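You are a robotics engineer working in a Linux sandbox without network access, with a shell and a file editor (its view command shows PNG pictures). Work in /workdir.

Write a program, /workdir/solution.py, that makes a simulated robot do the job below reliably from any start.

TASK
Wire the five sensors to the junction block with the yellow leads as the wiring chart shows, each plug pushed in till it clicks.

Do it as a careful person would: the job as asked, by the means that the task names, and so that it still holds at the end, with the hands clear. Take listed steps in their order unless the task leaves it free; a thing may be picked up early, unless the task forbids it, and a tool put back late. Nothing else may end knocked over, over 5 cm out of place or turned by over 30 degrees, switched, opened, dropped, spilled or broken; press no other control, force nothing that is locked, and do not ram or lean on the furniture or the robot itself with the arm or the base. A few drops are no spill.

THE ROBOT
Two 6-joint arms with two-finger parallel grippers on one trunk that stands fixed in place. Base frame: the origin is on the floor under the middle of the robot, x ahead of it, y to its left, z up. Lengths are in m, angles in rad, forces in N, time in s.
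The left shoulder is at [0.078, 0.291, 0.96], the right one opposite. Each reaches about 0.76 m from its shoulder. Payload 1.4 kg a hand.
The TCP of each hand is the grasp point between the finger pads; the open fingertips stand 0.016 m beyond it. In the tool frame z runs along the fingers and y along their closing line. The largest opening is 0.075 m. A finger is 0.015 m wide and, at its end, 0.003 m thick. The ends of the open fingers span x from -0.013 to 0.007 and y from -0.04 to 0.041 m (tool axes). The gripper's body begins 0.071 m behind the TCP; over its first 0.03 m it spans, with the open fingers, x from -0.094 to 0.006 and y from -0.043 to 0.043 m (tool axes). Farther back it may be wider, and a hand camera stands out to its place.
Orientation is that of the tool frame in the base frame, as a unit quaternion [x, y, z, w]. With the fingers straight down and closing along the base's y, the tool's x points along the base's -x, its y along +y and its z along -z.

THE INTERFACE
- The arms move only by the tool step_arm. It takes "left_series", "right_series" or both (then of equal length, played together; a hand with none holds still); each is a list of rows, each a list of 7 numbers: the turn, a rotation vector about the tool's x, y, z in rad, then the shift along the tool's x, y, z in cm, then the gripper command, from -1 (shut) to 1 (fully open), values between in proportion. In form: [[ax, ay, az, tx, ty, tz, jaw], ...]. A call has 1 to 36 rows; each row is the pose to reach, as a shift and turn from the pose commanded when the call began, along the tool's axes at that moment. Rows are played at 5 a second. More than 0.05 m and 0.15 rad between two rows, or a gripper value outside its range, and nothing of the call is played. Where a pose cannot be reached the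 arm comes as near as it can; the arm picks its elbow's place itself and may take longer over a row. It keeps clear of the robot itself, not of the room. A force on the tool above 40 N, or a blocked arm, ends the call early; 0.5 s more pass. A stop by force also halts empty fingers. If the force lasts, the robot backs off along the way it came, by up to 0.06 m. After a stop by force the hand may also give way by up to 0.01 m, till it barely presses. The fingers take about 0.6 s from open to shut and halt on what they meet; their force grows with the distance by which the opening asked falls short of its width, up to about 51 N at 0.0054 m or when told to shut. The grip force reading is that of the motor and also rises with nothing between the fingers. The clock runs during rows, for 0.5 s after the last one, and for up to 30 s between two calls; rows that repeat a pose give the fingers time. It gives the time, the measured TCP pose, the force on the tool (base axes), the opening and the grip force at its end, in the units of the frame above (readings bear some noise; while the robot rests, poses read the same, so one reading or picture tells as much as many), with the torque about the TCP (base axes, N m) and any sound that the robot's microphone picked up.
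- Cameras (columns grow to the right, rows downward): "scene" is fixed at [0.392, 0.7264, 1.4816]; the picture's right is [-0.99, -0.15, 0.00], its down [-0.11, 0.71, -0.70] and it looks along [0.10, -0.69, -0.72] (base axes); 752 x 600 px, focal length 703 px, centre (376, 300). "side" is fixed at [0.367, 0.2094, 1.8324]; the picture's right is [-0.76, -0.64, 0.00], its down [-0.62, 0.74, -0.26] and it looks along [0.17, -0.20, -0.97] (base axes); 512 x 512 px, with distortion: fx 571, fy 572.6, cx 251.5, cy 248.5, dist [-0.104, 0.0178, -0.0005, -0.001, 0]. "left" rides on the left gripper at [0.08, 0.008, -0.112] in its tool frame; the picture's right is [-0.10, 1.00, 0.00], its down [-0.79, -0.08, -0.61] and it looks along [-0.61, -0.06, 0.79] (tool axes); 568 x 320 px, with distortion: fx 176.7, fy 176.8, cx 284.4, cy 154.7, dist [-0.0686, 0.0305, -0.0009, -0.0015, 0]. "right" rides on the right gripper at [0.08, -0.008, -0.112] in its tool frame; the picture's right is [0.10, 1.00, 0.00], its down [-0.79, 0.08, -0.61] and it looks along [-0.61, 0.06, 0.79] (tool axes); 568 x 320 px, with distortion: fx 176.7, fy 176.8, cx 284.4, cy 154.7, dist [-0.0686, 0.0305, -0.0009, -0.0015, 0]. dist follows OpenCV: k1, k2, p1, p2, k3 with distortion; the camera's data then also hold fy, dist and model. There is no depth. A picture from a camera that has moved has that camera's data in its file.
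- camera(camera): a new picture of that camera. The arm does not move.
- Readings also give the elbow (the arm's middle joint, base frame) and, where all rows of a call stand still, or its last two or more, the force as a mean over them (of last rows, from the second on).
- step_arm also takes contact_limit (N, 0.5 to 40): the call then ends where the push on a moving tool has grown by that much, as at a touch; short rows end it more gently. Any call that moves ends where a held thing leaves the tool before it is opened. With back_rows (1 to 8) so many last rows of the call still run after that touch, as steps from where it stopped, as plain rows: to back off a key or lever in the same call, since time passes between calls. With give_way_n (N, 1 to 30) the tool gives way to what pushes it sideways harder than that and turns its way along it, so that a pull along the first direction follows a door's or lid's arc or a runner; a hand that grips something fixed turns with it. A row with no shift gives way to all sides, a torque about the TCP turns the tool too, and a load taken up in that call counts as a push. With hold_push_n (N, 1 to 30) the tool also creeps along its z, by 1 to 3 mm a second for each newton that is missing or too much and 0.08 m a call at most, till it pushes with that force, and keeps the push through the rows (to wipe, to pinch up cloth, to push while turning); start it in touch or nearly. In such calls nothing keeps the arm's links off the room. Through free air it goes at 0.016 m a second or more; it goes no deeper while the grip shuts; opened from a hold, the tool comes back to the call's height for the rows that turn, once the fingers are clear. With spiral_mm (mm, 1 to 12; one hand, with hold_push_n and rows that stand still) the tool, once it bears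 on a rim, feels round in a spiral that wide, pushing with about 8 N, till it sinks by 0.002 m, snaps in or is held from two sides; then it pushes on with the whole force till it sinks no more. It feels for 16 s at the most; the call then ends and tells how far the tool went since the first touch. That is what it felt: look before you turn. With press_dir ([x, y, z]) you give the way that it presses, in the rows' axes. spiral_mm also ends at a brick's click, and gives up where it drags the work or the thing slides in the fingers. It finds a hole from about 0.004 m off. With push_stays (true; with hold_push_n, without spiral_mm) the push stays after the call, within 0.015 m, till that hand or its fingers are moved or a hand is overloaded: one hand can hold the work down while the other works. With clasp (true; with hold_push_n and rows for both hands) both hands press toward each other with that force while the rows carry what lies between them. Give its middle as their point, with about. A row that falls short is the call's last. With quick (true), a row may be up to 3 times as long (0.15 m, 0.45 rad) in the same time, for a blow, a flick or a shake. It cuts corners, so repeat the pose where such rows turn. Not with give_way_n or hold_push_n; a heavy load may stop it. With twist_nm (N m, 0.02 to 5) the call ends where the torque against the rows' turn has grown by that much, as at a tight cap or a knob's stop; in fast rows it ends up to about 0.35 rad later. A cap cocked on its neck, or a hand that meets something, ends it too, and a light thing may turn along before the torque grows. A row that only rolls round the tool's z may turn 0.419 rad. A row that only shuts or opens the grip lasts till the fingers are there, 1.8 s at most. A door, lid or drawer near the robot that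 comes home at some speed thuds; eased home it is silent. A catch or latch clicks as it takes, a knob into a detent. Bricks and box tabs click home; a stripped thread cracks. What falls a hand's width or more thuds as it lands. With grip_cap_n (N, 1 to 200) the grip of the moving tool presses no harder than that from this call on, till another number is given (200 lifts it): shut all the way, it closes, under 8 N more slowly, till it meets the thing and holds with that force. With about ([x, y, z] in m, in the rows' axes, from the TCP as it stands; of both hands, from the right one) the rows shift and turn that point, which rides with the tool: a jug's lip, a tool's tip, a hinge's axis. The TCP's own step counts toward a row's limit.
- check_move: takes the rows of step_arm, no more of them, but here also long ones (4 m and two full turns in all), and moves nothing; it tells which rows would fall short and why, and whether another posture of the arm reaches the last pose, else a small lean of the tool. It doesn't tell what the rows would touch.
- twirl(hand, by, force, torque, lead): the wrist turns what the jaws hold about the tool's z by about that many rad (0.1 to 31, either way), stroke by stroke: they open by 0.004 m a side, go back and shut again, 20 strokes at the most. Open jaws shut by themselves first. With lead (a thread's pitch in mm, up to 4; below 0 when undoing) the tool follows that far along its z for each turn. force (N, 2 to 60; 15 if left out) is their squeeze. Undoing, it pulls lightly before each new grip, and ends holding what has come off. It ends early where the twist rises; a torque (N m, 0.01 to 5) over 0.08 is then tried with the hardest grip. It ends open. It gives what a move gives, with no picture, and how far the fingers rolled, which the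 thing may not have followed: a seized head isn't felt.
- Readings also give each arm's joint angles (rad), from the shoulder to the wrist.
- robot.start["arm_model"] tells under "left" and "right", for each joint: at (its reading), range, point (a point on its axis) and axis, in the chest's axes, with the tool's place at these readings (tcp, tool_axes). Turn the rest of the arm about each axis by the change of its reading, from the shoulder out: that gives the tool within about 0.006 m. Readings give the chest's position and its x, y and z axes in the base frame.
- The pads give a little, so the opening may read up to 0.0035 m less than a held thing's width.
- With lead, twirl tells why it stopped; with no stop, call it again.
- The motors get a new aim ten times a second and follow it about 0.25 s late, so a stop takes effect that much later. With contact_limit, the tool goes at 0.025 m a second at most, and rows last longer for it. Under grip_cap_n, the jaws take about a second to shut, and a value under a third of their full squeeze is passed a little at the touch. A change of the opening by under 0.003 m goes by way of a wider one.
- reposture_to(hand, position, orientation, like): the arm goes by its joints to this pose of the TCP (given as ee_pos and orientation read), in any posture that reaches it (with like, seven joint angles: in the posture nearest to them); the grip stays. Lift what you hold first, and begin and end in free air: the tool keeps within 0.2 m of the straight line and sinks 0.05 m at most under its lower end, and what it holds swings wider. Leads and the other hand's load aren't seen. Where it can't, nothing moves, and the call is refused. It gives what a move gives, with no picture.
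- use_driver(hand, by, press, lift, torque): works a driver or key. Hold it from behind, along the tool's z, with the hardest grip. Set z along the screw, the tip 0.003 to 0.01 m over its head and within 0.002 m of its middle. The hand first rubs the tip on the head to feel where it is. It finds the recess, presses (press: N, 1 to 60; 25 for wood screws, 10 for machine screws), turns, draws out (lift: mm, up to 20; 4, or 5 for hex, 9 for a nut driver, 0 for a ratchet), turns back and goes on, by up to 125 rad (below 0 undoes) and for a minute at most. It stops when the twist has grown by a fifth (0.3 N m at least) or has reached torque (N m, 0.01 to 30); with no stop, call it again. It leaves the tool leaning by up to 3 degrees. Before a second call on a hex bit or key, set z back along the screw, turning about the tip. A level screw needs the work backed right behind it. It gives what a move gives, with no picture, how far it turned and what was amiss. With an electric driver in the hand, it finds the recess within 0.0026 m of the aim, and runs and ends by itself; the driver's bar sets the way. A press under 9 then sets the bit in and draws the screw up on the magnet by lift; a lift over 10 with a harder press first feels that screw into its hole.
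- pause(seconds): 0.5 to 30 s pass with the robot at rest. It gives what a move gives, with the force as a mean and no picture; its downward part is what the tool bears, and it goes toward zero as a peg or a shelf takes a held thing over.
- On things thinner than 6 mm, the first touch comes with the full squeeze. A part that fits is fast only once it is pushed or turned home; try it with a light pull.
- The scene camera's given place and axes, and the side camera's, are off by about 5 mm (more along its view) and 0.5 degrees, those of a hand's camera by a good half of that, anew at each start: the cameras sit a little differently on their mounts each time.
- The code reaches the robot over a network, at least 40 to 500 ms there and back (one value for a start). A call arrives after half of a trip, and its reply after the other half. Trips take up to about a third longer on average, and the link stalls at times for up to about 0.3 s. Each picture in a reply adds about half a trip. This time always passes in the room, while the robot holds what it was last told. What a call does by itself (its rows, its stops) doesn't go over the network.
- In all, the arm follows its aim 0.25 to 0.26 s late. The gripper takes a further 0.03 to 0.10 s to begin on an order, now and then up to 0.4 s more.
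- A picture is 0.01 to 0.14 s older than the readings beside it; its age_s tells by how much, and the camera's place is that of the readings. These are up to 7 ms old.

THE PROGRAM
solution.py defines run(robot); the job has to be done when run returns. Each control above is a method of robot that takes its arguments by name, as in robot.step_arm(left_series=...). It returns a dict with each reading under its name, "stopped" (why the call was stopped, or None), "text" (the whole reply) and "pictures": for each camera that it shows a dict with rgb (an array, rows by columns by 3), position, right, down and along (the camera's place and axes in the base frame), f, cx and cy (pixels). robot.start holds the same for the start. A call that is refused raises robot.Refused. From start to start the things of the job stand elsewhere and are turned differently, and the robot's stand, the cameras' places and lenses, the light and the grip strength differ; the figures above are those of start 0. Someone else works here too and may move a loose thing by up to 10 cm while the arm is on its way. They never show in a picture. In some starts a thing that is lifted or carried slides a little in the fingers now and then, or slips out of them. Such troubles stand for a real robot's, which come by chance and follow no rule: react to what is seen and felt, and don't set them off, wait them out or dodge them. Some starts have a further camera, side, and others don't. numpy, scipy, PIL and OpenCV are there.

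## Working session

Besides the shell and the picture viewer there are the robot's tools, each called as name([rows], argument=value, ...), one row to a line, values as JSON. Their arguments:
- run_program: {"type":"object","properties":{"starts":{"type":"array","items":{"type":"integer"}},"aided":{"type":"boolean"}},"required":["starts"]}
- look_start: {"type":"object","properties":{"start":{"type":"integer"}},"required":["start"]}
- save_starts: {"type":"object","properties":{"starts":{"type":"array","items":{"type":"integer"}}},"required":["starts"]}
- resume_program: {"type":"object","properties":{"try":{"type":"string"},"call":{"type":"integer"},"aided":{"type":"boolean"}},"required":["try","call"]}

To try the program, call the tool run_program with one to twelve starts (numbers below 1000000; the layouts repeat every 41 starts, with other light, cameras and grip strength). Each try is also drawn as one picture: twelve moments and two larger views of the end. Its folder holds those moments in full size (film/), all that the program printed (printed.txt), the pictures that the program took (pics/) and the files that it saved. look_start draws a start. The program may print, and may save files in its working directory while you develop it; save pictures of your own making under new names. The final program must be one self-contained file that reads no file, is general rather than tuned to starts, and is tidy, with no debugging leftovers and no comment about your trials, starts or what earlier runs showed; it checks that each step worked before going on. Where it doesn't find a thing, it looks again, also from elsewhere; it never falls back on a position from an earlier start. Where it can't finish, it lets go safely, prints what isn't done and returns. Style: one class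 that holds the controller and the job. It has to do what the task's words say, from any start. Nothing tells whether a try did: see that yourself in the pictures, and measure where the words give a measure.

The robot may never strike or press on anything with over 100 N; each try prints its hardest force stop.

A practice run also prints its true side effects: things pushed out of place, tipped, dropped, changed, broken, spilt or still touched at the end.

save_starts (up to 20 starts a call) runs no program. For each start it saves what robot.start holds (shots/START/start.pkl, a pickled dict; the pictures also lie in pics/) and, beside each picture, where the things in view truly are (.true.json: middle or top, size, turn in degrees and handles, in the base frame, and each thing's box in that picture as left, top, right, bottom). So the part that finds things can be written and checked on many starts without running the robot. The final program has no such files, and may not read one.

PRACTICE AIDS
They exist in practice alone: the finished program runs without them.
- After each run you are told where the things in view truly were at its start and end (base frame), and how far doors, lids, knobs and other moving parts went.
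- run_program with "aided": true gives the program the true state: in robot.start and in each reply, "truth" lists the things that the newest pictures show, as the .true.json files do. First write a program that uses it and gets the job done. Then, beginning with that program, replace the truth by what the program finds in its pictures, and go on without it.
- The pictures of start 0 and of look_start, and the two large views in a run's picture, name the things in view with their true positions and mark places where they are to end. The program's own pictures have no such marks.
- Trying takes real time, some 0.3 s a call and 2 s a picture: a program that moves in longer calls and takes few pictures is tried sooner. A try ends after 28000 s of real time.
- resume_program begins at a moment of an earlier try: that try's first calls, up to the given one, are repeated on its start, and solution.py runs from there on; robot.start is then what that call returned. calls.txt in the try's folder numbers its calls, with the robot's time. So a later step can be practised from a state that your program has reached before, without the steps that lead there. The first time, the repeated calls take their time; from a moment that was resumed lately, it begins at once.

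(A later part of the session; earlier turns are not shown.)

```bash
cd /workdir && cat src/35_chart.py src/40_plug.py src/45_held.py
```

```text
    # ------------------------------------------------------------ the wiring chart

    def cards(self, places):
        """The chart's poses for rows of x and y on the plate's axes, and its turn."""
        poses = np.tile(np.eye(4), (len(places), 1, 1))
        poses[:, :3, :3] = turn(places * UP) @ axes((-np.cos(CARD_LEAN), 0, np.sin(CARD_LEAN)),
                                                    (0, -1, 0))
        poses[:, :3, 3] = places * [1, 1, 0] + (TABLE_Z + 4) * MM * UP
        return self.plate @ poses

    def fit_chart(self, views, place, spread, draws):
        """The place near this one where the chart's colours best match the views, and how well."""
        marks = [(SQUARE_X + d, d, 0) for d in (-10, 0, 10)] + [(x, 0, 2) for x in (-201, 170)]
        marks += [(DIGIT_X + 17 * a, 11 * b, 1) for a in (1, -1) for b in (1, -1)]
        marks = np.array([(x, y + d, kind) for x, d, kind in marks for y in ROW_Y])
        kinds, points = np.eye(3)[marks[:, 2]], marks * [MM, MM, 0]
        maps = [self.colour_maps(view.rgb) for view in views]
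        maps = [blur(np.dstack([m[:YELLOW].max(0), m[YELLOW], 0.3 * m[WHITE]]), 1.5) for m in maps]

        def score(offsets):
            cards = self.cards(place + offsets)
            world = points @ cards[:, :3, :3].transpose(0, 2, 1) + cards[:, None, :3, 3]
            seen = sum(sample(m, project(view, world)) for m, view in zip(maps, views))
            return np.sqrt((seen * kinds).sum(2) / len(views)).mean(1)

        offsets, match = self.climb(score, spread, draws)
        return place + offsets, match

    def follow_chart(self):
        """Find the chart again with the fixed cameras, in case it has moved."""
        views = [self.look(name) for name in self.cameras]
        for spread, draws in (([0.03, 0.03, 0.12], 1500), ([0.15, 0.15, 0.8], 30000)):
            place, match = self.fit_chart(views, self.chart_place, spread, draws)
            if match > 0.5:
                self.chart, self.chart_place = self.cards(place[None])[0], place
                self.p('follow', np.round(1000 * (place - self.place0)), round(match, 2))  #DEV
                return
        self.p('chart lost', match)  #DEV

    def read_rows(self, view, card):
        """For each row of the chart, how well it shows each colour and each digit."""
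        patch = np.stack(np.meshgrid(np.arange(-20, 21), np.arange(-22, 23), [0]), -1)[:, :, 0]
        glyphs = [blur(cv2.polylines(np.zeros((35, 27), np.float32), [np.add(digit, (13, 17))],
                                     False, 1, 5), 1.5) for digit in DIGITS]
        palette = np.log(np.array(list(COLOURS.values())[:YELLOW]) + 10)
        maps, votes = self.colour_maps(view.rgb), np.zeros((2, len(ROW_Y), 5))
        for row, y in enumerate(ROW_Y):
            square = project(view, apply(card, (0.3 * patch + (SQUARE_X, y, 0)) * MM))
            if sample(maps[:YELLOW].max(0), square).min() > 0.2:
                tint = np.log(sample(view.rgb, square).mean((0, 1)) + 10)
                votes[0, row] = np.exp(-(tint - palette).var(1) / 0.1)
            field = project(view, apply(card, (patch + (DIGIT_X, y, 0)) * MM))
            ink = -sample(view.rgb[..., :2].mean(2), field, np.nan)
            if np.isfinite(ink).all() and sample(maps[YELLOW], field).mean() > 0.25:
                fits = np.array([cv2.matchTemplate(ink, glyph, cv2.TM_CCOEFF_NORMED).max()
                                 for glyph in glyphs])
                votes[1, row] = ramp(fits.max(), 0.7, 0.9) * np.exp(25 * (fits - fits.max()))
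        return votes

    def read_chart(self, views):
        """Find the chart and read which sensor goes to which port; True if beyond doubt."""
        place, match = self.fit_chart(views, np.array([0.35, 0, 0]), [0.2, 0.3, 0.45], 30000)
        votes = np.zeros((2, len(ROW_Y), 5))
        for view in views:
            seen, _ = self.fit_chart([view], place, [0.015, 0.015, 0.04], 500)
            votes += self.read_rows(view, self.cards(seen[None])[0])
        orders = np.array(list(itertools.permutations(range(5))))
        totals = votes[:, np.arange(5), orders].sum(2)
        self.p('chart', place, match, np.diff(np.sort(totals)[:, -2:]).ravel(), *orders[totals.argmax(1)])  #DEV
        if np.diff(np.sort(totals)[:, -2:]).min() < 0.6:
            return False
        self.chart = self.chart_home = self.cards(place[None])[0]
        self.chart_place = place
        self.place0 = place  #DEV
        for colour, port in orders[totals.argmax(1)].T.tolist():
            self.wiring.update({SENSORS[colour]: port, port: SENSORS[colour]})
        return True

    # ------------------------------------------------------ seeing plugs and leads

    def camera_in_hand(self, view):
        return view.mount @ nudge(self.error[view.name][MOUNT])

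    def finger_mask(self, view):
        """1 where a view is free of its hand's fingers."""
        mask = np.ones(view.rgb.shape[:2], np.float32)
        if view.name in HANDS:
            for side in (1, -1):
                finger = project(view, (FINGER + [0, view.opening / 2, 0]) * [1, side, 1],
                                 self.camera_in_hand(view))
                cv2.fillConvexPoly(mask, cv2.convexHull(np.round(finger).astype(np.int32)), 0)
                mask[int(finger[3, 1]):, 160:-160] = 0
        return mask

    def lead_maps(self, view):
        """How black, metallic and cable-yellow each pixel is against the wood, and if it counts."""
        if not hasattr(view, "maps"):
            rgb = view.rgb + 4
            r, g, b = np.moveaxis(rgb, 2, 0)
            wooden = (r > 1.15 * b) & (r < 2.3 * b) & (g < 0.97 * r) & (g > 0.65 * r) & (r > 60)
            wood = np.median(rgb[wooden], 0) if wooden.sum() > 500 else COLOURS["wood"]
            r, g, b = np.moveaxis(np.log(rgb / wood), 2, 0)
            cable = ramp(g - b, 0.1, 0.35) * ramp(g - r, 0, 0.07) * ramp(g, -1.6, -1.1)
            black = ramp(np.exp(g), 0.7, 0.3) * (1 - cable) * ramp(b - r, -0.15, 0.15)
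            metal = ramp(b - r, 0.04, 0.25) * (1 - 0.6 * black)
            maps = np.dstack([black, metal, cable, np.ones_like(g)]).astype(np.float32)
            view.maps = blur(maps * self.finger_mask(view)[..., None], 0.5)
        return view.maps

    @staticmethod
    def plug_pattern():
        """Points in and around a plug: along, across, pixels further out; each map's weight."""
        rows = []
        for begin, end, radius, look in PLUG:
            count, weights = round((end - begin) / 2.2), np.r_[np.eye(3)[look], -0.5]
            covered = 0.3 * np.eye(4)[CABLE] * (radius > 5)
            for along, side in itertools.product(
                    begin + (np.arange(count) + 0.5) * (end - begin) / count, (1, -1)):
                for share, out in ((0.75, 1.3), (0.25, 2.5)) if radius > 5 else ((0.35, 1.5),):
                    rows.append([along * MM, side * share * radius * MM, 0, *weights + covered])
                    rows.append([along * MM, side * radius * MM, side * out, *-weights])
        rows += [[along * MM, across * MM, 0, -0.5, -1, 0, 0.5]
                 for along in (-1.2, -3) for across in (-1, 0, 1)]
        rows = np.array(rows)
        return rows[:, :3].T, rows[:, 3:] / (0.5 * len(rows))

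    def plug_score(self, view, tips, ways):
        """How well plugs with these tips, pointing these ways, match a view: 1 at best."""
        (along, across, out), weights = self.pattern
        rays = tips - view.pose[:3, 3]
        across = across + out * (rays @ view.pose[:3, 2:3]) / view.K[0, 0]
        points = (tips[:, None] - along[:, None] * ways[:, None]
                  + across[..., None] * unit(np.cross(ways, rays))[:, None])
        return (sample(self.lead_maps(view), project(view, points)) * weights).sum((1, 2))

    @staticmethod
    def climb(score, spread, draws=1500):
        """The offsets within about this spread that maximise a score, and that score."""
        random = np.random.default_rng(0)
        tries = np.vstack([np.zeros(len(spread)), random.uniform(-1, 1, (draws, len(spread)))])
        for width in (0.15, 0.07, 0.03, 0.012, 0):
            values = score(tries * spread)
            best = tries[np.argsort(-values)[:8]]
            tries = np.vstack([best, np.repeat(best, 20, 0)
                               + width * random.normal(size=(160, len(spread)))])
        return best[0] * spread, values.max()

    def fit_plug(self, view, waist, way, reach, swing, draws=1500):
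        """The lying plug that a view shows near this one."""
        def plugs(offsets):
            return waist + offsets * [1, 1, 0], turn(offsets * UP) @ way

        def score(offsets):
            waists, ways = plugs(offsets)
            return self.plug_score(view, waists + WAIST * ways, ways)

        offsets, match = self.climb(score, [reach, reach, swing], draws)
        waist, way = plugs(offsets)
        return Record(waist=waist, way=way, match=match)

    def fit_cable(self, view, waist, way, reach, swing, draws=1500):
        """The stretch of lying cable that a view shows near this one."""
        cable = self.lead_maps(view)[..., CABLE].copy()
        along = np.arange(-0.02, 0.021, 0.004)[:, None]

        def stretches(offsets):
            return waist + offsets[..., :1] * np.cross(UP, way), turn(offsets[..., 1:] * UP) @ way

        def score(offsets):
            waists, ways = stretches(offsets)
            middle, left, right = (
                sample(cable, project(view, (waists + out * np.cross(UP, ways))[:, None]
                                      + along * ways[:, None])) for out in (0, 0.005, -0.005))
            return (middle - (left + right) / 2).mean(1) - 6 * np.abs(offsets[:, 0])

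        offsets, match = self.climb(score, [2.5 * reach, min(swing, 0.5)], draws)
        waist, way = stretches(offsets)
        return Record(waist=waist, way=way, match=match)

    def find_plugs(self, view):
        """All that looks like a plug lying on the table or the plate."""
        cell = 0.002
        grid = np.stack(np.meshgrid(np.arange(-0.14, 0.42, cell), np.arange(-0.56, 0.58, cell),
                                    [TABLE_Z * MM + PLUG_RADIUS], indexing="ij"), -1)[:, :, 0]
        flat = sample(self.lead_maps(view), project(view, apply(self.plate, grid)))
        black = flat[..., BLACK]
        spots = blur(black - cv2.morphologyEx(black, cv2.MORPH_OPEN, np.ones((17, 17))), 2)
        near_cable = cv2.dilate(blur(flat[..., CABLE], 1), np.ones((41, 41))) > 0.15
        peaks = (spots == cv2.dilate(spots, np.ones((5, 5)))) & (spots > 0.25) & near_cable
        eye, plugs = self.on_plate(view.pose[:3, 3]), []
        for place in grid[peaks][np.argsort(-spots[peaks])]:
            ray = place + np.arange(0, 0.08, 0.003)[:, None] * (eye - place) / (eye - place)[2]
            if gap(ray, self.obstacles()).min() > 0.001 and len(plugs) < 40:
                ray = apply(self.plate, ray)
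                waist = ray[2 if self.ground(ray[2]) > self.table else 0]
                plugs.append(self.fit_plug(view, waist, self.plate[:3, 1], 0.007, np.pi, 700))
        return plugs

    def trace(self, view, plugs):
        """Follow the yellow line from each plug's tail.

        Gives the cost of the best lead-long line between each two plugs, and each plug's own line.
        """
        step, bends = 0.008, np.linspace(-0.45, 0.45, 11)
        _, _, cable, valid = np.moveaxis(self.lead_maps(view), 2, 0)
        cable = cable - cv2.morphologyEx(cable, cv2.MORPH_OPEN, np.ones((15, 15)))
        toll = valid - cable + 0.35 * (1 - valid)
        tails = np.array([plug.waist - (TAIL - WAIST) * plug.way for plug in plugs])[:, :2]
        headings = np.array([np.arctan2(plug.way[1], plug.way[0]) for plug in plugs])
        costs, lines = np.full((len(plugs),) * 2, float(LEAD / step)), []
        for index, tail in enumerate(tails):
            paths, heading, cost = tail[None, None], headings[[index]] + np.pi, np.zeros(1)
            for count in range(1, round(LEAD / step) + 3):
                heading = (heading[:, None] + bends).ravel()
                cost = (cost[:, None] + 4 * bends ** 2).ravel()
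                at = (np.repeat(paths[:, -1], len(bends), 0)
                      + step * np.c_[np.cos(heading), np.sin(heading)])
                points = np.c_[at, np.full(len(at), self.table + 0.002 + 0.004 / count)]
                cost = cost + sample(toll, project(view, points[None]), 0.35)[0]
                order = np.argsort(cost)
                cells = np.round(np.c_[at / 0.002, heading / 0.2][order]) @ [1, 2e3, 4e6]
                keep = order[np.sort(np.unique(cells, return_index=True)[1])[:400]]
                at, heading, cost = at[keep], heading[keep], cost[keep]
                paths = np.hstack([paths[keep // len(bends)], at[:, None]])
                arrival = (cost[:, None] + ((at[:, None] - tails) ** 2).sum(2) / 0.005 ** 2
                           + 4 * (1 - np.cos(heading[:, None] - headings))
                           + ((count * step - LEAD) / 0.008) ** 2)
                costs[index] = np.minimum(costs[index], arrival.min(0))
                if count == 28:
                    lines.append(Record(cost=cost[0], points=np.c_[
                        paths[0], np.full(count + 1, self.table + CABLE_RADIUS)]))
        return np.minimum(costs, costs.T), lines

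    @staticmethod
    def plug_edges():
        """Points on a plug's edges: along, facing, across, normal ahead and across, three weights.

        The weights count a step from black to lighter, a step of any kind and a step to yellow.
        """
        rows = [(along, radius * np.cos(angle), radius * np.sin(angle), ahead, 0, *weights)
                for along, radius, angles, ahead, weights in (
                    (0.3, 0.5, (-1.6, 1.6), 1, (0, 5, 0)),
                    (10, 6.3, (-1, -0.8, -0.6, 0.6, 0.8, 1), 1, (0, 3, 0)),
                    (19, 5.8, np.linspace(-0.8, 0.8, 7), 1, (10, 0, 0)),
                    (50.8, 1.9, (-0.4, 0, 0.4), -1, (0, 0, 3))) for angle in angles]
        rows += [(along, 0, side * radius, -taper, side, *weights) for side in (1, -1)
                 for along, radius, taper, weights in (
                     *((s, 6.3, 0, (0, 2, 0)) for s in range(11, 19, 2)),
                     *((s, 5.8, 0, (3, 0, 0)) for s in range(20, 28, 2)),
                     *((41 + s, 5 - 0.55 * s, 0.4, (3, 0, 0)) for s in range(3)),
                     *((45 + s, 3.2 - 0.12 * s, 0.1, (2, 0, 0)) for s in (0, 2, 4)))]
        return np.array(rows).T * np.array([MM] * 5 + [0.005] * 3)[:, None]

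    def held_score(self, view, tips, ways):
        """How well the edges of plugs, given in the tool's frame, match a hand's view."""
        along, facing, across, ahead, outward, *weights = self.plug_edges()[:, :, None]
        eye = self.camera_in_hand(view)
        tips, ways = tips[:, None], ways[:, None]
        rays = unit(tips - along * ways - eye[:3, 3])
        sides = unit(np.cross(ways, rays))
        points = tips - along * ways + facing * np.cross(ways, sides) + across * sides
        normals = 1.1 * (ahead * np.cross(rays, sides) + outward * sides)
        rgb = view.rgb / np.percentile(view.rgb[..., 1], 75)
        image = np.dstack([np.tanh(rgb), np.log(rgb + 0.1) @ [1, 1, -1]]).astype(np.float32)
        step = (sample(image, project(view, points + normals, eye))
                - sample(image, project(view, points - normals, eye)))
        steps = step[..., :3].mean(2), np.abs(step[..., :3]).mean(2), step[..., 3]
        return sum(kind @ weight[:, 0] for kind, weight in zip(steps, weights))

    def surface(self, view, point, normal):
        """A surface of the plate in the frame of a tool that bears on it; None if unseen."""
        found = self.register(view, np.diag([0.003] * 3 + [0.012] * 3) ** 2)
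        if not found:
            return None
        frame = self.camera_in_hand(view) @ np.linalg.inv(view.pose @ nudge(found[0]))
        return Record(point=apply(frame, point), normal=frame[:3, :3] @ normal)

    def see_held(self, views, held, wall=None):
        """How the plug lies in the fingers, by views of it.

        Its distance from the camera follows from a wall that it touched, else from the pinch.
        """
        def plugs(offsets):
            ways = turn(offsets[:, 3:] * [0, 1, 0]) @ held.way
            tips = held.pinch + ways * (np.linalg.norm(held.tip - held.pinch) + offsets[:, 2:3])
            if wall:
                clear = np.minimum(*((tips - along * ways - wall.point) @ wall.normal
                                     for along in (PIN, 0.024)))
                tips = tips + np.outer(PLUG_RADIUS - clear, wall.normal)
            return tips + offsets[:, :3] * [1, 1, 0], ways

        def score(offsets):
            misfit = (np.log1p((offsets[:, 1:] / [0.003, 0.003, 0.1]) ** 2).sum(1)
                      + (offsets[:, 0] / 0.0004) ** 2)
            return (np.mean([self.held_score(view, *plugs(offsets)) for view in views], 0)
                    - 0.01 * misfit)

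        offsets, match = self.climb(score, [0.0006, 0.0025, 0.007, 0.4], 4000)
        (tip,), (way,) = plugs(offsets[None])
        return Record(pinch=tip + way * (way @ (held.pinch - tip)), tip=tip, way=way, match=match)
```

```bash
cd /workdir && cat src/50_hand.py
```

```text
    # ------------------------------------------------------------- picking a plug

    def grip_pose(self, plug, style):
        """The pose that grips a lying plug with the fingertips down, and how it is then held."""
        heading = turn(style.yaw * UP) @ plug.way
        rotation = turn(style.lean * heading) @ axes(
            heading * np.sin(style.tilt) - UP * np.cos(style.tilt), heading)
        point = plug.waist + (WAIST - style.back) * plug.way
        corners = np.vstack([(FINGER[:3] + [-style.toe, style.radius + MM, MM]) * [1, side, 1]
                             for side in (1, -1)]) @ rotation.T + point
        depth = ((corners[:, 2] - self.ground(corners)) / rotation[2, 2]).max()
        pinch = np.array([style.toe, 0, depth])
        way = rotation.T @ heading * np.sign(np.cos(style.yaw))
        return (pose(rotation, point - rotation @ pinch),
                Record(pinch=pinch, way=way, tip=pinch + style.back * way))

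    @staticmethod
    def styles(kind, tries=0):
        """Ways to grip, the best first: a plug to plug it in, to shift it or to pull, or a cable."""
        yaws, leans = np.array([0, 0.25, -0.25]), np.array([0, 0.13, -0.13, 0.26, -0.26])
        tilts, back, radius, toe = (0.35, 0.25, 0.12), GRIP, PLUG_RADIUS, 0
        if kind != "plug":
            yaws = np.add.outer([0] if kind == "pull" else [0, np.pi], np.linspace(-1, 1, 9)).ravel()
            tilts, back, radius, toe = (0, 0.4, -0.3, -0.55, -0.8), WAIST, CABLE_RADIUS, -0.006
        if kind in ("shift", "pull"):
            leans, radius = np.r_[leans, 0.38, -0.38], PLUG_RADIUS
            back = (WAIST, 0.017, 0.036)[tries % 3]
        return sorted((Record(yaw=yaw, tilt=tilt, lean=lean, back=back, radius=radius, toe=toe * tilt,
                              cost=1.5 * abs(np.sin(yaw)) + 1.5 * abs(lean) + abs(tilt - tilts[0]))
                       for yaw, tilt, lean in itertools.product(yaws, tilts, leans)),
                      key=lambda style: style.cost)

    def plan_grip(self, hand, plug, styles):
        """The best of these ways to grip that has room and some reach to spare, or None."""
        best, lowest = None, np.inf
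        for style in styles if distance(plug.waist[:2], self.links[hand].foot[:2]) < 0.75 else ():
            if style.cost >= lowest:
                break
            tool, held = self.grip_pose(plug, style)
            cost = style.cost + 3 * max(0.12 - self.margin(hand, self.posture(hand, tool)), 0)
            if cost < lowest and held.pinch[2] < 0.0152 and all(
                    self.room(hand, shifted(tool, up * UP)) > 0.003 for up in (0, 0.03)):
                best, lowest = style, cost
        return best

    def opening(self, hand):
        return self.reading[hand + "_opening"]

    def holds_plug(self, hand):
        return 0.011 < self.opening(hand) < 0.0142

    def lower(self, hand, goal):
        """Bring the fingertips down in this pose till they touch the table; the pose there."""
        self.settle(hand, shifted(goal, 0.013 * UP), np.zeros(3), (0.0015, 0.0015, 0.004))
        for depth in (0.003, 0.006, 0.009, 0.012):
            self.glide(hand, shifted(goal, -depth * UP), 0.004, urge=1.3)
            height = self.tool(hand)[2, 3] - goal[2, 3]
            if height + depth > 0.0025:
                break
        if height > 0.0025:
            # A finger stands on a cable or on the plate's edge: draw it in and go on down.
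            self.p('high', *self.err(hand, goal))  #DEV
            self.glide(hand, shifted(goal, height * UP), urge=0.5)
            self.set_jaw(hand, self.jaw[hand] - 0.006, grip_cap_n=GENTLE)
            self.glide(hand, shifted(goal, -0.002 * UP), 0.003, urge=1)
        self.p('landed', *self.err(hand, goal), self.force(hand))  #DEV
        return shifted(goal, min(height, 0) * UP)

    def approach(self, hand, thing, style, fit):
        """Set the open fingers down around a plug or a cable, guided by the hand's camera.

        Gives the pose there, or None.
        """
        def goal(height):
            return shifted(self.grip_pose(thing, style)[0], height * UP)

        # Shut, the fingers pass the loops without getting one between them.
        wide = (AJAR + 0.016 * abs(np.sin(style.yaw))) / abs(np.cos(style.yaw))
        self.jaw[hand] = 0 if self.seated else wide
        if not self.travel(hand, goal(0.06)):
            return None
        planned = thing.way
        for height, reach, swing in ((0.025, 0.014, np.pi), (0.013, 0.006, 0.3)):
            view = self.look(hand)
            seen = fit(view, thing.waist, thing.way, reach, swing, 9000)
            self.p('pick fit', self.on_plate(seen.waist), seen.way, seen.match)  #DEV
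            if seen.match < 0.25:
                thing.missed += 1
                return None
            if not view.fixed:
                seen.waist = self.fix_height(view, seen.waist, thing.waist)
            thing.waist, thing.way, thing.checked, thing.missed = seen.waist, seen.way, True, 0
            if thing.way @ planned < 0.8 or self.room(hand, goal(0)) < -0.002:
                return None
            if height < 0.02 and self.jaw[hand] < wide:
                self.set_jaw(hand, wide, rows=1, grip_cap_n=FIRM)
            self.glide(hand, goal(height))
        if (wide - AJAR) * abs(style.lean) > 0.003:
            # Wide open, the lower finger of a leaning hand meets the table too early.
            self.lower(hand, goal((wide - AJAR) * abs(style.lean) / 2))
            self.set_jaw(hand, AJAR, rows=4, grip_cap_n=GENTLE)
        return self.lower(hand, goal(0))

    def pick(self, hand, plug, style):
        """Grip a lying plug; how it is held, or None."""
        landed = self.approach(hand, plug, style, self.fit_plug)
        if landed is None:
            return None
        goal, held = self.grip_pose(plug, style)
        if abs(style.lean) > 0.2:
            # The lower finger of a leaning hand rises as it shuts, so the hand has to follow down.
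            self.glide(hand, landed, push=-7 * abs(style.lean) * UP, urge=1)
            self.p('pushed', *self.err(hand, goal))  #DEV
        self.set_jaw(hand, PINCH, rows=6, grip_cap_n=GENTLE)
        self.p('gentle', self.opening(hand), *self.err(hand, goal))  #DEV
        self.set_jaw(hand, PINCH, rows=3, grip_cap_n=FIRM)
        self.p('shut', self.opening(hand), self.reading[hand + '_gripper_force'], *self.err(hand, goal))  #DEV
        if not self.holds_plug(hand):
            self.let_go(hand)
            return None
        held.tip = held.tip + held.way * ((goal - self.tool(hand))[:3, 3] @ plug.way)
        self.glide(hand, shifted(goal, 0.03 * UP), 0.01)
        return held

    def pick_cable(self, hand, spot, style):
        """Grip a cable that lies on the table; how it is held, or None."""
        goal = self.approach(hand, spot, style, self.fit_cable)
        if goal is None:
            return None
        self.glide(hand, goal, push=-2 * UP, urge=1)
        self.set_jaw(hand, 0, rows=6, grip_cap_n=2 * GENTLE)
        self.glide(hand, shifted(goal, 0.02 * UP), 0.01)
        self.p('cable', self.opening(hand)); self.look(hand, False)  #DEV
        if self.opening(hand) < MM:
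            self.let_go(hand)
            return None
        return self.grip_pose(spot, style)[1]

    def beneath(self, hand, held):
        """Where a held plug would lie on the table straight below."""
        return np.r_[apply(self.tool(hand), held.pinch)[:2], self.table + PLUG_RADIUS]

    def lay_down(self, hand, held, goal, height):
        """Put what the hand holds on the table, in a pose as for gripping it there.

        Gives where a plug then lies, also if it has slipped out before.
        """
        goal = shifted(goal, max(self.table + 0.004 - apply(goal, held.tip)[2], MM) * UP)
        if (self.opening(hand) > self.jaw[hand] + 0.002
                and self.travel(hand, shifted(goal, 0.025 * UP), height)):
            self.glide(hand, goal, 0.008)
        place = self.beneath(hand, held)
        self.let_go(hand)
        return place

    def moved(self, plug, place):
        """Note where a plug has got to."""
        plug.waist, plug.checked, self.handled = place, False, place

    def let_go(self, hand):
        self.pull[hand] = np.zeros(6)
        self.glide(hand, self.tool(hand), urge=1)
        self.set_jaw(hand, max(AJAR, self.opening(hand) + 0.012), rows=3, grip_cap_n=FIRM)
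        self.glide(hand, shifted(self.tool(hand), 0.04 * UP), 0.01)

    # ------------------------------------------------- turning a plug and plugging it in

    def holding(self, held, tip, azimuth, slant=0.0):
        """The tool's pose with a held plug's tip here and its tail slanting away by so much."""
        out = turn(azimuth * UP) @ self.plate[:3, 0]
        tilt = self.angle(held) - slant
        rotation = axes(out * np.sin(tilt) - UP * np.cos(tilt), -out)
        return pose(rotation, tip - rotation @ held.tip)

    @staticmethod
    def angle(held):
        """The angle between a held plug and the fingers."""
        return np.arctan2(held.way[0], held.way[2])

    @staticmethod
    def turned(held, angle):
        """The held plug once it has turned in the fingers to this angle."""
        way = np.array([np.sin(angle), 0, np.cos(angle)])
        centre = held.pinch - 0.0015 * held.way
        return Record(pinch=centre + 0.0015 * way, way=way,
                      tip=centre + way * np.linalg.norm(held.tip - centre))

    def plan_seat(self, hand, held, socket):
        """The best azimuth from which to plug in, or None."""
        options = []
        for azimuth in np.arange(-1.6, 1.61, 0.2):
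            tool = self.holding(held, self.mouth(socket), azimuth)
            room = min(self.room(hand, shifted(tool, -PIN * UP), -15 * UP, held.tip),
                       self.room(hand, shifted(tool, 0.03 * UP)))
            if room > 0.002:
                options.append(Record(azimuth=azimuth,
                                      cost=0.5 * abs(azimuth) + 100 * max(0.012 - room, 0)))
        return min(options, key=lambda option: option.cost, default=None)

    def pivot_pose(self, held, plan, slant):
        """The pose in which the held plug touches the wall at this slant."""
        clear = max(PIN_RADIUS * np.cos(slant), PLUG_RADIUS * np.cos(slant) - PIN * np.sin(slant))
        return self.holding(self.turned(held, plan.angle + slant),
                            plan.spot + clear * self.plate[:3, 0], plan.azimuth, slant)

    def plan_pivot(self, hand, held, socket):
        """Where and how far to turn a held plug so that it can go into this socket, or None."""
        apart = np.abs(WALLS[:, 1] - SOCKETS[socket, 1])
        walls, tolls = np.flatnonzero(apart < 0.2), 1.5 * apart + 0.5 * self.wall_misses
        for other in self.seated:
            tolls += 0.5 * np.exp(-((WALLS[:, 1] - SOCKETS[other, 1]) / 0.06) ** 2)
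        plans = []
        for angle in (0.6, 0.48, 0.38, 0.28, 0.18):
            seat = self.plan_seat(hand, self.turned(held, angle + 0.05), socket)
            for wall, azimuth in itertools.product(walls, (0, 0.25, -0.25) if seat else ()):
                cost = seat.cost + abs(angle - 0.4) + 2 * abs(azimuth) + tolls[wall]
                plans.append(Record(wall=wall, spot=apply(self.plate, WALLS[wall]),
                                    azimuth=azimuth, angle=angle, cost=cost))
        for plan in sorted(plans, key=lambda plan: plan.cost):
            if all(self.room(hand, self.pivot_pose(held, plan, slant), -3 * self.plate[:3, 0],
                             held.tip) > 0.002 for slant in (self.angle(held) - plan.angle, 0.1)):
                return plan
        return None

    def pivot(self, hand, held, plan):
        """Stand the plug upright in a light grip by pressing it against a wall; how it is held."""
        out, slant = turn(plan.azimuth * UP) @ self.plate[:3, 0], self.angle(held) - plan.angle
        start = self.pivot_pose(held, plan, slant)
        if not self.travel(hand, shifted(start, 0.012 * out + 0.01 * UP)):
            return None
        self.look(hand)
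        if not self.holds_plug(hand):
            return None
        self.settle(hand, shifted(start, 0.003 * out), held.tip, (0.004, 0.004, 0.002), 2)
        # The grip is harder on a plug that is held by two of its edges, and after misses.
        least = min(LIGHT + 2 * (self.opening(hand) > 0.013) + float(self.wall_misses.sum()), GENTLE)
        self.set_jaw(hand, PINCH, rows=4, grip_cap_n=least)
        flat, gaps = apply(self.pivot_pose(held, plan, 0), held.pinch), [1, 1]
        for push in (*np.arange(0.8, 6.3, 0.6), 7.2, 8.4, 9.6):
            slant = max(slant - 0.3, 0)
            grip = max(least, float(np.interp(push, (3.2, 3.8, 7.2), (LIGHT, 4.5, GENTLE))))
            if not (self.glide(hand, self.pivot_pose(held, plan, slant), 0.003, -push * out,
                               held.tip, grip_cap_n=grip) and self.holds_plug(hand)):
                break
            gaps.append((apply(self.tool(hand), held.pinch) - flat) @ out)
            if gaps[-1] < -0.0043 or (gaps[-1] < 0.0005 and gaps[-2] - gaps[-1] < 0.0012):
                break
        self.p('pivot', push, np.round(1000 * np.array(gaps[2:]), 1), self.reading[hand + '_gripper_force'])  #DEV
        self.set_jaw(hand, 0 if self.holds_plug(hand) else PINCH, rows=3, grip_cap_n=FIRM)
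        view = self.look(hand, fix=False)
        wall = self.surface(view, plan.spot, self.plate[:3, 0])
        self.report(hand, self.turned(held, plan.angle), 'flat')  #DEV
        self.glide(hand, shifted(self.tool(hand), 0.006 * out), 0.01)
        self.glide(hand, shifted(self.tool(hand), 0.006 * out + 0.04 * UP))
        if not self.holds_plug(hand) or gaps[-1] > 0.005:
            return None
        return self.report(hand, self.see_held([view, self.look(hand)], self.turned(held, plan.angle), wall), 'walled' if wall else 'unwalled')  #DEV
        return self.see_held([view, self.look(hand)], self.turned(held, plan.angle), wall)

    def press(self, hand, held, tool, force, nod=0, roll=0):
        """Push the held plug down where it stands, rocked out of this pose; its tip's height."""
        side = tool[:3, 1]
        rotation = turn(nod * side + roll * np.cross(side, UP)) @ tool[:3, :3]
        goal = pose(rotation, apply(self.tool(hand), held.tip) - rotation @ held.tip)
        self.glide(hand, goal, 0.002, -force * UP, held.tip, urge=1)
        self.p('press', force, np.round(1000 * (apply(self.tool(hand), held.tip) - self.at_mouth), 1), self.force(hand))  #DEV
        return apply(self.tool(hand), held.tip)[2]

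    def push_home(self, hand, held, tool):
        """Lower the plug from over its socket, push it in and rock it; True once it clicks."""
        heard, top = len(self.sounds), apply(tool, held.tip)
        for _ in range(3):
            self.settle(hand, shifted(tool, 0.004 * UP), held.tip, (0.0007, 0.0007, 0.002), 3)
            self.look(hand)
            if distance(apply(self.tool(hand), held.tip)[:2], top[:2]) < MM:
                break
        self.glide(hand, shifted(tool, -0.002 * UP), 0.002, urge=1)
        self.look(hand, False); self.report(hand, held, 'touch')  #DEV
        depths = []
        for push in PUSHES:
            depths.append(top[2] - self.press(hand, held, tool, *push))
            on_rim = len(depths) == 3 and depths[2] < min(0.005, depths[0] + 0.002)
            if on_rim or "snap" in self.sounds[heard:] or not self.holds_plug(hand):
                break
        if "snap" not in self.sounds[heard:]: self.look(hand, False); self.report(hand, held, 'failed')  #DEV
        self.press(hand, held, tool, 19 if "snap" in self.sounds[heard:] else 1)
        return "snap" in self.sounds[heard:]

    def seat(self, hand, held, socket):
        """Plug in an upright plug, feeling around if its pin misses the hole; True if it clicks."""
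        def over(plan, ahead, aside):
            tool = self.holding(held, self.mouth(socket), plan.azimuth)
            return shifted(tool, (ahead * np.cross(tool[:3, 1], UP) + aside * tool[:3, 1]) * MM)

        self.at_mouth = self.mouth(socket)  #DEV
        for height, *offset in ((0.1, 0, 0), (0, -2, 0), (0, 2, 0), (CRUISE, 0, 0), (0, -4, 0),
                                (0, 0, 2), (0, 0, -2)):
            plan = self.plan_seat(hand, held, socket)
            if not plan:
                break
            tool = over(plan, *offset)
            near = distance(tool[:2, 3], self.tool(hand)[:2, 3]) < 0.045
            if not self.travel(hand, shifted(tool, 0.02 * UP), height if near else CRUISE):
                break
            views = [self.look(hand)]
            self.settle(hand, shifted(tool, 0.008 * UP), held.tip, 0.003, 2)
            seen = self.see_held(views + [self.look(hand)], held)
            self.report(hand, held, 'over'); self.report(hand, seen, 'again')  #DEV
            if not self.holds_plug(hand) or seen.match < 0.14:
                break
            if distance(seen.tip, held.tip) > 0.003:
                held, plan = seen, self.plan_seat(hand, seen, socket)
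                if not plan:
                    break
                tool = over(plan, 0, 0)
                self.glide(hand, shifted(tool, 0.01 * UP))
            if self.push_home(hand, held, tool):
                self.seated.add(socket)
                return True
            if not self.holds_plug(hand):
                # The plug may have stayed half in its socket.
                self.p('HALFIN')  #DEV
                self.let_go(hand)
                if self.regrip(hand, held, shifted(tool, -PIN * UP)):
                    self.draw_out(hand, held, tool)
                break
            self.glide(hand, shifted(self.tool(hand), 0.02 * UP), 0.005)
        return False

    def plan_regrip(self, socket, side):
        """How to grip a seated plug, if possible with the hand nearer to a place; or None."""
        lying = Record(waist=apply(self.plate, [0.1, 0, TABLE_Z * MM + PLUG_RADIUS]),
                       way=self.plate[:3, 0])
        picked = self.grip_pose(lying, self.styles("plug")[0])[1]
        for hand, angle in itertools.product(
                sorted(HANDS, key=lambda hand: distance(self.links[hand].foot, side)),
                (0.4, 0.25, 0.6)):
            held = self.turned(picked, angle)
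            plan = self.plan_seat(hand, held, socket)
            if plan:
                return hand, held, self.holding(held, self.mouth(socket) - PIN * UP, plan.azimuth)
        return None

    def regrip(self, hand, held, tool):
        """Grip a plug that stands in a socket, in this pose; True if it is held."""
        self.park(max(HANDS, key=lambda other: other != hand))
        self.jaw[hand] = AJAR
        if not self.travel(hand, shifted(tool, 0.05 * UP)):
            return False
        for height in (0.03, 0):
            self.look(hand)
            self.glide(hand, shifted(tool, height * UP), 0.01)
            self.settle(hand, shifted(tool, height * UP), held.pinch, 0.002, 2)
        self.p('around', *self.err(hand, tool), self.force(hand))  #DEV
        self.set_jaw(hand, 0, rows=4, grip_cap_n=FIRM)
        self.p('gripped', self.opening(hand), *self.err(hand, tool), self.force(hand))  #DEV
        return self.opening(hand) > 0.011

    def draw_out(self, hand, held, tool):
        """Pull the held plug out of its socket, rocking it; True once it is out."""
        low = apply(self.tool(hand), held.tip)[2]
        out = any(self.press(hand, held, tool, -force, *rock) > low + 0.015
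                  for force, *rock in PUSHES[1:])
        self.glide(hand, self.tool(hand), urge=1)
        return out and self.holds_plug(hand)

    def press_again(self, socket):
        """Push a seated plug home once more, for a tug may have raised it."""
        grip = self.plan_regrip(socket, self.mouth(socket))
        if grip:
            self.at_mouth = self.mouth(socket); self.p('AGAIN', socket, grip[0])  #DEV
            if self.regrip(*grip):
                self.tugged.remove(socket)
                for push in PUSHES[3:]:
                    self.press(*grip, *push)
            self.let_go(grip[0])
            self.get_clear(grip[0], self.mouth(socket))
```

```bash
cd /workdir && cat src/60_survey.py src/65_free.py
```

```text
    # ------------------------------------------------------------ telling the leads apart

    def mouth(self, socket):
        return apply(self.plate, SOCKETS[socket])

    def loose_plugs(self, views, count):
        """The count best plugs that these views show, each plug once."""
        for view in views:
            view.plugs = getattr(view, "plugs", None) or self.find_plugs(view)
        plugs = []
        for plug in sorted((p for view in views for p in view.plugs), key=lambda p: -p.match):
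            bodies = [other.waist + np.arange(-0.02, 0.021, 0.005)[:, None] * other.way
                      for other in plugs]
            if plug.match > 0.25 and all(distance(b, plug.waist).min() > 0.0095 for b in bodies):
                plugs.append(Record(**vars(plug), socket=None, checked=False, missed=0))
        for plug, old in itertools.product(plugs, self.layout.ends if self.layout else []):
            if old.socket is None and distance(plug.waist, old.waist) < 0.012:
                plug.missed = old.missed
                if old.checked and abs(plug.way @ old.way) > 0.9:
                    plug.waist, plug.way, plug.checked = old.waist, old.way, True
        return plugs[:count]

    def remembered(self, ends):
        """What the last survey says against each two of these ends being one lead's.

        As in a layout's regrets, the last two rows and columns stand for ends that aren't seen.
        """
        if not self.layout:
            return 0
        apart = distance([[end.waist] for end in ends], [old.waist for old in self.layout.ends])
        apart = np.pad(apart, (0, 2), constant_values=0.05)
        stayed = apart < 0.012
        moves = np.where(stayed, 0, 1 + 30 * apart + 6 * stayed.any(0) + 6 * stayed.any(1)[:, None])
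        costs = moves[:, None, :, None] + moves[None, :, None, :] + self.layout.regrets / 2
        return np.minimum(costs.min((2, 3)), 20)

    def reopen(self, socket):
        """Note that a plug has come out of this socket, and which lead it belongs to."""
        self.seated.remove(socket)
        self.tugged = set(self.seated)
        if self.layout and self.wiring[socket] in self.seated:
            self.layout.ends[:0] = [Record(waist=self.mouth(s), socket=s)
                                    for s in (socket, self.wiring[socket])]
            self.layout.regrets = np.pad(self.layout.regrets, (2, 0), constant_values=100)
            self.layout.regrets[[0, 1], [1, 0]] = 0

    @staticmethod
    def regrets(costs, count):
        """For each two ends, how much dearer the cheapest count pairs get if they are a pair."""
        @functools.lru_cache(None)
        def best(free, pairs):
            if pairs == 0 or len(free) < 2 * pairs:
                return 1e6 * pairs
            first, rest = min(free), free - {min(free)}
            return min(best(rest, pairs),
                       *(costs[first, other] + best(rest - {other}, pairs - 1) for other in rest))

        ends = range(len(costs))
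        totals = costs + [[best(frozenset(ends) - {a, b}, count - 1) if a != b else 1e6
                           for b in ends] for a in ends]
        return totals - totals.min()

    def clutter(self, views, places):
        """How much lies on the table around each of these places for a plug."""
        around = np.array(list(itertools.product(np.arange(-0.04, 0.031, 0.005),
                                                 np.arange(-0.024, 0.025, 0.003))))
        points = [place.waist + around @ [place.way, np.cross(UP, place.way)] for place in places]
        black, _, cable, valid = sum(sample(self.lead_maps(view), project(view, points)).mean(1)
                                     for view in views).T
        return (black + cable + 0.01) / (valid + 0.05)

    def sort_out(self, views):
        """The loose plugs and the seated ends of unfinished leads, each with its mate if seen."""
        unfinished = [pair for pair in self.wiring.items() if not set(pair) <= self.seated]
        plugs = self.loose_plugs(views, len(SOCKETS) - len(self.seated) + 2)
        if not plugs:
            return None
        ends = plugs + [Record(waist=self.mouth(s), socket=s)
                        for s, _ in unfinished if s in self.seated]
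        traces, lines = zip(*(self.trace(view, plugs) for view in views))
        loose, known = len(plugs), len(ends)
        costs = np.full((known + 2,) * 2, 10.0)
        costs[:loose, :loose] = np.minimum(np.mean(traces, 0) + np.min(traces, 0), 44) / 2
        places = np.array([end.waist for end in ends])
        costs[:known, :known] += 100 * (distance(places[:, None], places) > LEAD + 0.07)
        costs += self.remembered(ends)
        for plug, own in zip(plugs, zip(*lines)):
            plug.line = min(own, key=lambda line: line.cost)
        doubts = np.array([70 * max(0.5 - plug.match, 0) + 0.5 * plug.line.cost + 4 * plug.missed
                           for plug in plugs] + [-1000] * (known - loose) + [24, 24])
        regrets = self.regrets(costs + doubts + doubts[:, None],
                               min(len(unfinished), known + 2) // 2)
        for end, row, doubt in zip(ends, regrets, doubts):
            end.real = row.min() < 1e-6
            end.mate = ends[row.argmin()] if end.real and row.argmin() < known else None
            end.margin, end.doubt = np.sort(row)[1], doubt
            end.other, end.tied = (end.mate or end).waist, (end.mate or end).socket is not None
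        sure = sum(bool(end.mate) and end.doubt < 12 and (end.socket is None or end.margin > 6)
                   for end in ends) == len(unfinished)
        return Record(ends=ends, regrets=regrets, sure=sure, views=views)

    def look_from(self, hand, tilt, asides):
        """Views from a hand over the plate at these distances from its middle."""
        views, self.jaw[hand] = [], 0.075
        for y in asides:
            place = apply(self.plate, [0.04 + 0.1 * tilt, y * HANDS[hand], CRUISE])
            self.travel(hand, pose(axes((np.sin(tilt), 0, -np.cos(tilt)), (-1, 0, 0)), place))
            views.append(self.look(hand))
        self.park(hand)
        return views

    def above_sockets(self, view):
        """The colours that a view shows where each socket's plug would stand."""
        points = self.mouth(slice(None))[:, None] + np.arange(0, 0.056, 0.002)[:, None] * UP
        colours = sample(view.rgb, project(view, points))
        return np.log(colours / np.percentile(view.rgb, 75, axis=(0, 1)) + 0.1)

    def inspect(self):
        """Clear views from the fixed cameras; a socket that looks empty again counts as open."""
        self.park_both()
        views = [self.look(name) for name in self.cameras]
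        if views and self.seated:
            change = np.mean([np.abs(self.above_sockets(view) - self.empty[view.name])
                              for view in views], (0, 2, 3))
            socket = min(self.seated, key=lambda s: change[s])
            if change[socket] < 0.35: self.p('FAINT', socket, change[socket])  #DEV
            if change[socket] < (0.7 if "pop" in self.sounds else 0.18):
                self.p('UNSEATED', socket)  #DEV
                self.reopen(socket)
        self.sounds = []
        return views

    def survey(self, views, closely):
        """See how the leads lie, by these views and where needed from the hands as well."""
        layout = None if closely else self.sort_out(views)
        if not (layout and layout.sure):
            for hand in HANDS:
                views = views + self.look_from(hand, 0.1, [0.32, 0.1])
            layout = self.sort_out(views)
        self.layout = layout

    # ------------------------------------------------ a lead caught in the chart's foot

    def corner(self, side):
        """The chart's left (-1) or right (1) front corner."""
        return apply(self.chart, [side * CARD[0, 3], 0, 0])

    def snagged(self, plug):
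        """The side on which a plug's cable runs into the chart's foot, or nearly so; else 0."""
        near, far = apply(np.linalg.inv(self.chart), [plug.waist, plug.other])
        side = np.sign(near[0])
        if not plug.real or not side * far[0] < CARD[0, 3] < side * near[0]:
            return 0
        return side * (np.interp(CARD[0, 3], (side * far[0], side * near[0]),
                                 (far[2], near[2])) < 0.014)

    def pointing(self, hand, spot, steepest):
        """The pose in which shut fingertips reach out to a spot; None if it is too far."""
        out = unit((spot - self.links[hand].foot) * [1, 1, 0])
        for pitch in np.arange(steepest, 0.35, -0.1):
            fingers = out * np.cos(pitch) - UP * np.sin(pitch)
            roll = np.interp(pitch, (0.4, 0.5, 0.6, 0.7), (1.2, 1, 0.3, 0))
            rotation = turn(-HANDS[hand] * roll * fingers) @ axes(fingers, -out)
            tool = pose(rotation, spot - rotation @ (FINGER_APEX * [1, 0, 1]))
            if self.margin(hand, self.posture(hand, tool)) > 0.04:
                return tool
        return None

    def plan_touch(self, hand, chart, side):
        """The pose in which shut fingertips touch a chart by its corner; None if out of reach."""
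        return self.pointing(hand, apply(chart, [side * (CARD[0, 3] - 0.018), 0.016, 0]), 0.9)

    def touch(self, hand, goal):
        """Set the fingertips on the chart in this pose; the pose before it from which they came."""
        before = shifted(goal, 0.025 * self.chart[:3, 2])
        beside = shifted(before, self.chart[:3, :3] @ [-0.12 * HANDS[hand], 0, 0.02])
        self.jaw[hand] = 0
        if self.travel(hand, beside) and self.glide(hand, before):
            self.glide(hand, goal, 0.005)
        return beside

    def plan_pull(self, hand, held, ends, other):
        """The poses that take a held plug along a line, clear of the other hand in that pose."""
        centres, radii = self.hand_balls(AJAR)
        way, options = unit((ends[1] - ends[0]) * [1, 1, 0]), []
        for yaw, lean, tilt in itertools.product(np.linspace(-1.2, 1.2, 7),
                                                 np.linspace(-0.6, 0.6, 5), (0, -0.3, -0.6)):
            heading = turn(yaw * UP) @ way
            rotation = turn(lean * heading) @ axes(heading * np.sin(tilt) - UP * np.cos(tilt),
                                                   heading)
            tools = [pose(rotation, end - rotation @ held.pinch) for end in ends]
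            apart = (distance(apply(tools[0], centres)[:, None], apply(other, centres))
                     - radii - radii[:, None]).min()
            room = min(self.room(hand, tool) for tool in tools)
            options.append((2 * abs(yaw) + abs(lean) + tilt + 100 * max(0.05 - apart, 0)
                            + 500 * max(0.006 - room, 0), tools))
            if options[-1][0] <= min(o[0] for o in options): note = (yaw, lean, tilt, apart, room)  #DEV
        self.p('plan pull', np.array(note))  #DEV
        return min(options, key=lambda option: option[0])[1]

    def haul(self, hand, goal, side):
        """Pull a held lead toward a pose; True as soon as the chart's corner follows it."""
        corner, start = self.corner(side), self.tool(hand)
        move = between(start, goal)
        for share in np.linspace(0, 1, int(np.linalg.norm(move[:3]) / 0.02) + 2)[1:]:
            pulled = self.glide(hand, start @ nudge(share * move), 0.005) and self.holds_plug(hand)
            self.follow_chart()
            if distance(self.corner(side), corner) > 0.008:
                return True
            if not pulled:
                break
        return False

    def lean(self, hand, goal, push):
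        """Push from a pose, but not so hard that the wrist counts as blocked; the force met."""
        q = self.posture(hand, goal)
        strain = self.strain(hand, q, push, np.zeros(3))
        share = min(1, 0.13 / np.abs(strain).max())
        self.glide(hand, goal, push=share * push, urge=1)
        unhindered = self.jacobian(hand, q, np.zeros(3)) @ strain
        moved = (self.tool(hand) - goal)[:3, 3]
        return np.linalg.norm(push) * np.clip(share - moved @ push / (unhindered @ push), 0, 1)

    def peel(self, hand, other, side):
        """Pull a taut lead along the chart's foot while the other hand holds the chart back.

        It ends where the lead goes slack or the chart slides aside. False if the hands can't go on.
        """
        tool, stop = self.tool(hand), self.plan_touch(other, self.chart, side)
        if stop is None or distance(self.chart[:3, 3], self.chart_home[:3, 3]) > 0.1:
            return False
        corner, beside = self.corner(side), self.touch(other, stop)
        course, tensions = self.chart[:3, :3] @ [-0.2 * side, -0.14, 1], [0]
        for step in range(1, 50):
            way, force = unit(tool[:3, 3] - corner), min(tensions[-1] + 2, 16)
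            self.lean(other, stop, -0.8 * force * way)
            tensions.append(self.lean(hand, tool, force * way))
            tool = shifted(tool, (self.tool(hand) - tool)[:3, 3] @ way / (course @ way) * course)
            self.p('peel', force, tensions[-1], distance(tool[:3, 3], corner), self.err(other, stop)[0], self.force(hand), self.opening(hand), self.room(hand, tool), way @ self.chart[:3, :3])  #DEV
            if step % 5 == 0:
                self.follow_chart()
            slack = step > 5 and max(tensions[-3:]) < 2
            able = self.holds_plug(hand) and self.room(hand, tool) > -0.005
            if slack or not able or abs((self.corner(side) - corner) @ self.chart[:3, 0]) > 0.012:
                break
        self.glide(hand, shifted(tool, -0.015 * way))
        self.glide(other, shifted(self.tool(other), 0.03 * self.chart[:3, 2]))
        self.glide(other, beside)
        self.follow_chart()
        return able

    def work_loose(self, hand, other, side, goal):
        """Pull a held lead toward a pose and beyond; True once the chart no longer follows it."""
        for _ in range(7):
            if not self.haul(hand, goal, side):
                return self.holds_plug(hand)
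            if not self.peel(hand, other, side):
                break
            self.p('peeled', 1)  #DEV
            tool = self.tool(hand)
            goal = shifted(tool, 0.06 * unit(tool[:3, 3] - self.corner(side)))
        return False

    def short_of_block(self, spot):
        """A spot, moved out if it is too near the block."""
        return spot + max(0.1 - self.on_plate(spot)[0], 0) * self.plate[:3, 0]

    def rake(self, hand, plug, side, way):
        """Sweep a plug round the chart's corner with the fingertips, till its cable runs so."""
        centre = np.r_[self.corner(side)[:2], self.table]
        length, start = distance(plug.waist, centre), unit((plug.waist - centre) * [1, 1, 0])
        start = turn(side * 0.026 / length * UP) @ start
        tools = [self.pointing(hand, self.short_of_block(spot), 1.3)
                 for spot in centre + length * unit(np.linspace(start, way, 7))]
        self.jaw[hand] = 0
        if all(tool is not None for tool in tools) and self.travel(
                hand, shifted(tools[0], 0.04 * UP)):
            for tool in tools:
                if not self.glide(hand, tool, 0.006, push=-2 * UP):
                    break
                self.p('rake', *self.err(hand, tool), round(tool[2, 2], 2))  #DEV
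            self.glide(hand, shifted(self.tool(hand), 0.04 * UP), 0.01)

    def free(self, plug, side, tries):
        """Do a step toward freeing the lead of a plug beside the chart; True once it is free."""
        hand, other = sorted(HANDS, key=lambda hand: HANDS[hand] * side)
        length = distance(self.corner(side), plug.waist)
        way = turn(0.4 * side * UP) @ unit(self.chart[:3, 2] * [1, 1, 0])
        style = self.plan_grip(hand, plug, self.styles("pull"))
        self.p('FREE', self.on_plate(plug.waist), plug.way, hand, style and (style.yaw, style.tilt, style.lean, style.cost))  #DEV
        if not style or style.cost > 0.9 + 0.25 * tries:
            self.rake(hand, plug, side, way)
            return False
        held = self.pick(hand, plug, style)
        if not held:
            return False
        rising = unit(way + 0.4 * UP)
        stop = self.plan_touch(other, shifted(self.chart, 0.02 * way), side)
        ends = self.corner(side) + np.outer([length + 0.02, length + 0.07], rising)
        first, last = self.plan_pull(hand, held, ends, self.tool(other) if stop is None else stop)
        self.p('draw', way, length)  #DEV
        self.glide(hand, shifted(first, -0.02 * rising), 0.01)
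        free = self.work_loose(hand, other, side, last)
        self.park(other)
        plug.waist, plug.way = self.short_of_block(self.beneath(hand, held)), way
        socket = min(SENSORS, key=lambda s: abs(SOCKETS[s, 1] - 0.17 * HANDS[hand]))
        place = free and self.plan_place(hand, style, plug, socket)
        style = self.plan_grip(hand, plug, self.styles("pull")) or style
        goal = place.goal if place else self.grip_pose(plug, style)[0]
        self.p('freed', free, self.on_plate(plug.waist), self.on_plate(goal[:3, 3]))  #DEV
        self.moved(plug, self.lay_down(hand, held, goal, 0.02 if place else -0.01))
        return free

    def restore_chart(self, side):
        """Push a corner of the chart that was drawn forward back to where it stood."""
        self.park_both()
        self.follow_chart()
        home = apply(self.chart_home, [side * CARD[0, 3], 0, 0])
        hand = min(HANDS, key=lambda hand: distance(self.links[hand].foot, home))
        now, before = (self.plan_touch(hand, chart, side) for chart in (self.chart, self.chart_home))
        drawn = (home - self.corner(side)) @ self.plate[:3, 0]
        if drawn > 0.02 and now is not None and before is not None:
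            self.touch(hand, now)
            self.glide(hand, before, 0.005)
            self.glide(hand, now)
            self.park(hand)
            self.follow_chart()

    def free_leads(self):
        """Free each lead that lies caught in the chart's foot."""
        self.survey(self.inspect(), closely=False)
        plugs = self.layout.ends if self.layout and self.cameras else []
        for plug, side in [(plug, self.snagged(plug)) for plug in filter(self.snagged, plugs)]:
            for tries in range(8):
                free = self.free(plug, side, tries)
                for corner in (side, -side):
                    self.restore_chart(corner)
                self.survey(self.inspect(), closely=False)
                if free or not self.layout:
                    break
                plug = min((end for end in self.layout.ends if end.real),
                           key=lambda end: distance(end.line.points, self.corner(side)).min()
                           + min(distance(end.waist, plug.waist), 0.04)
                           + min(distance(end.other, plug.other), 0.04))
```

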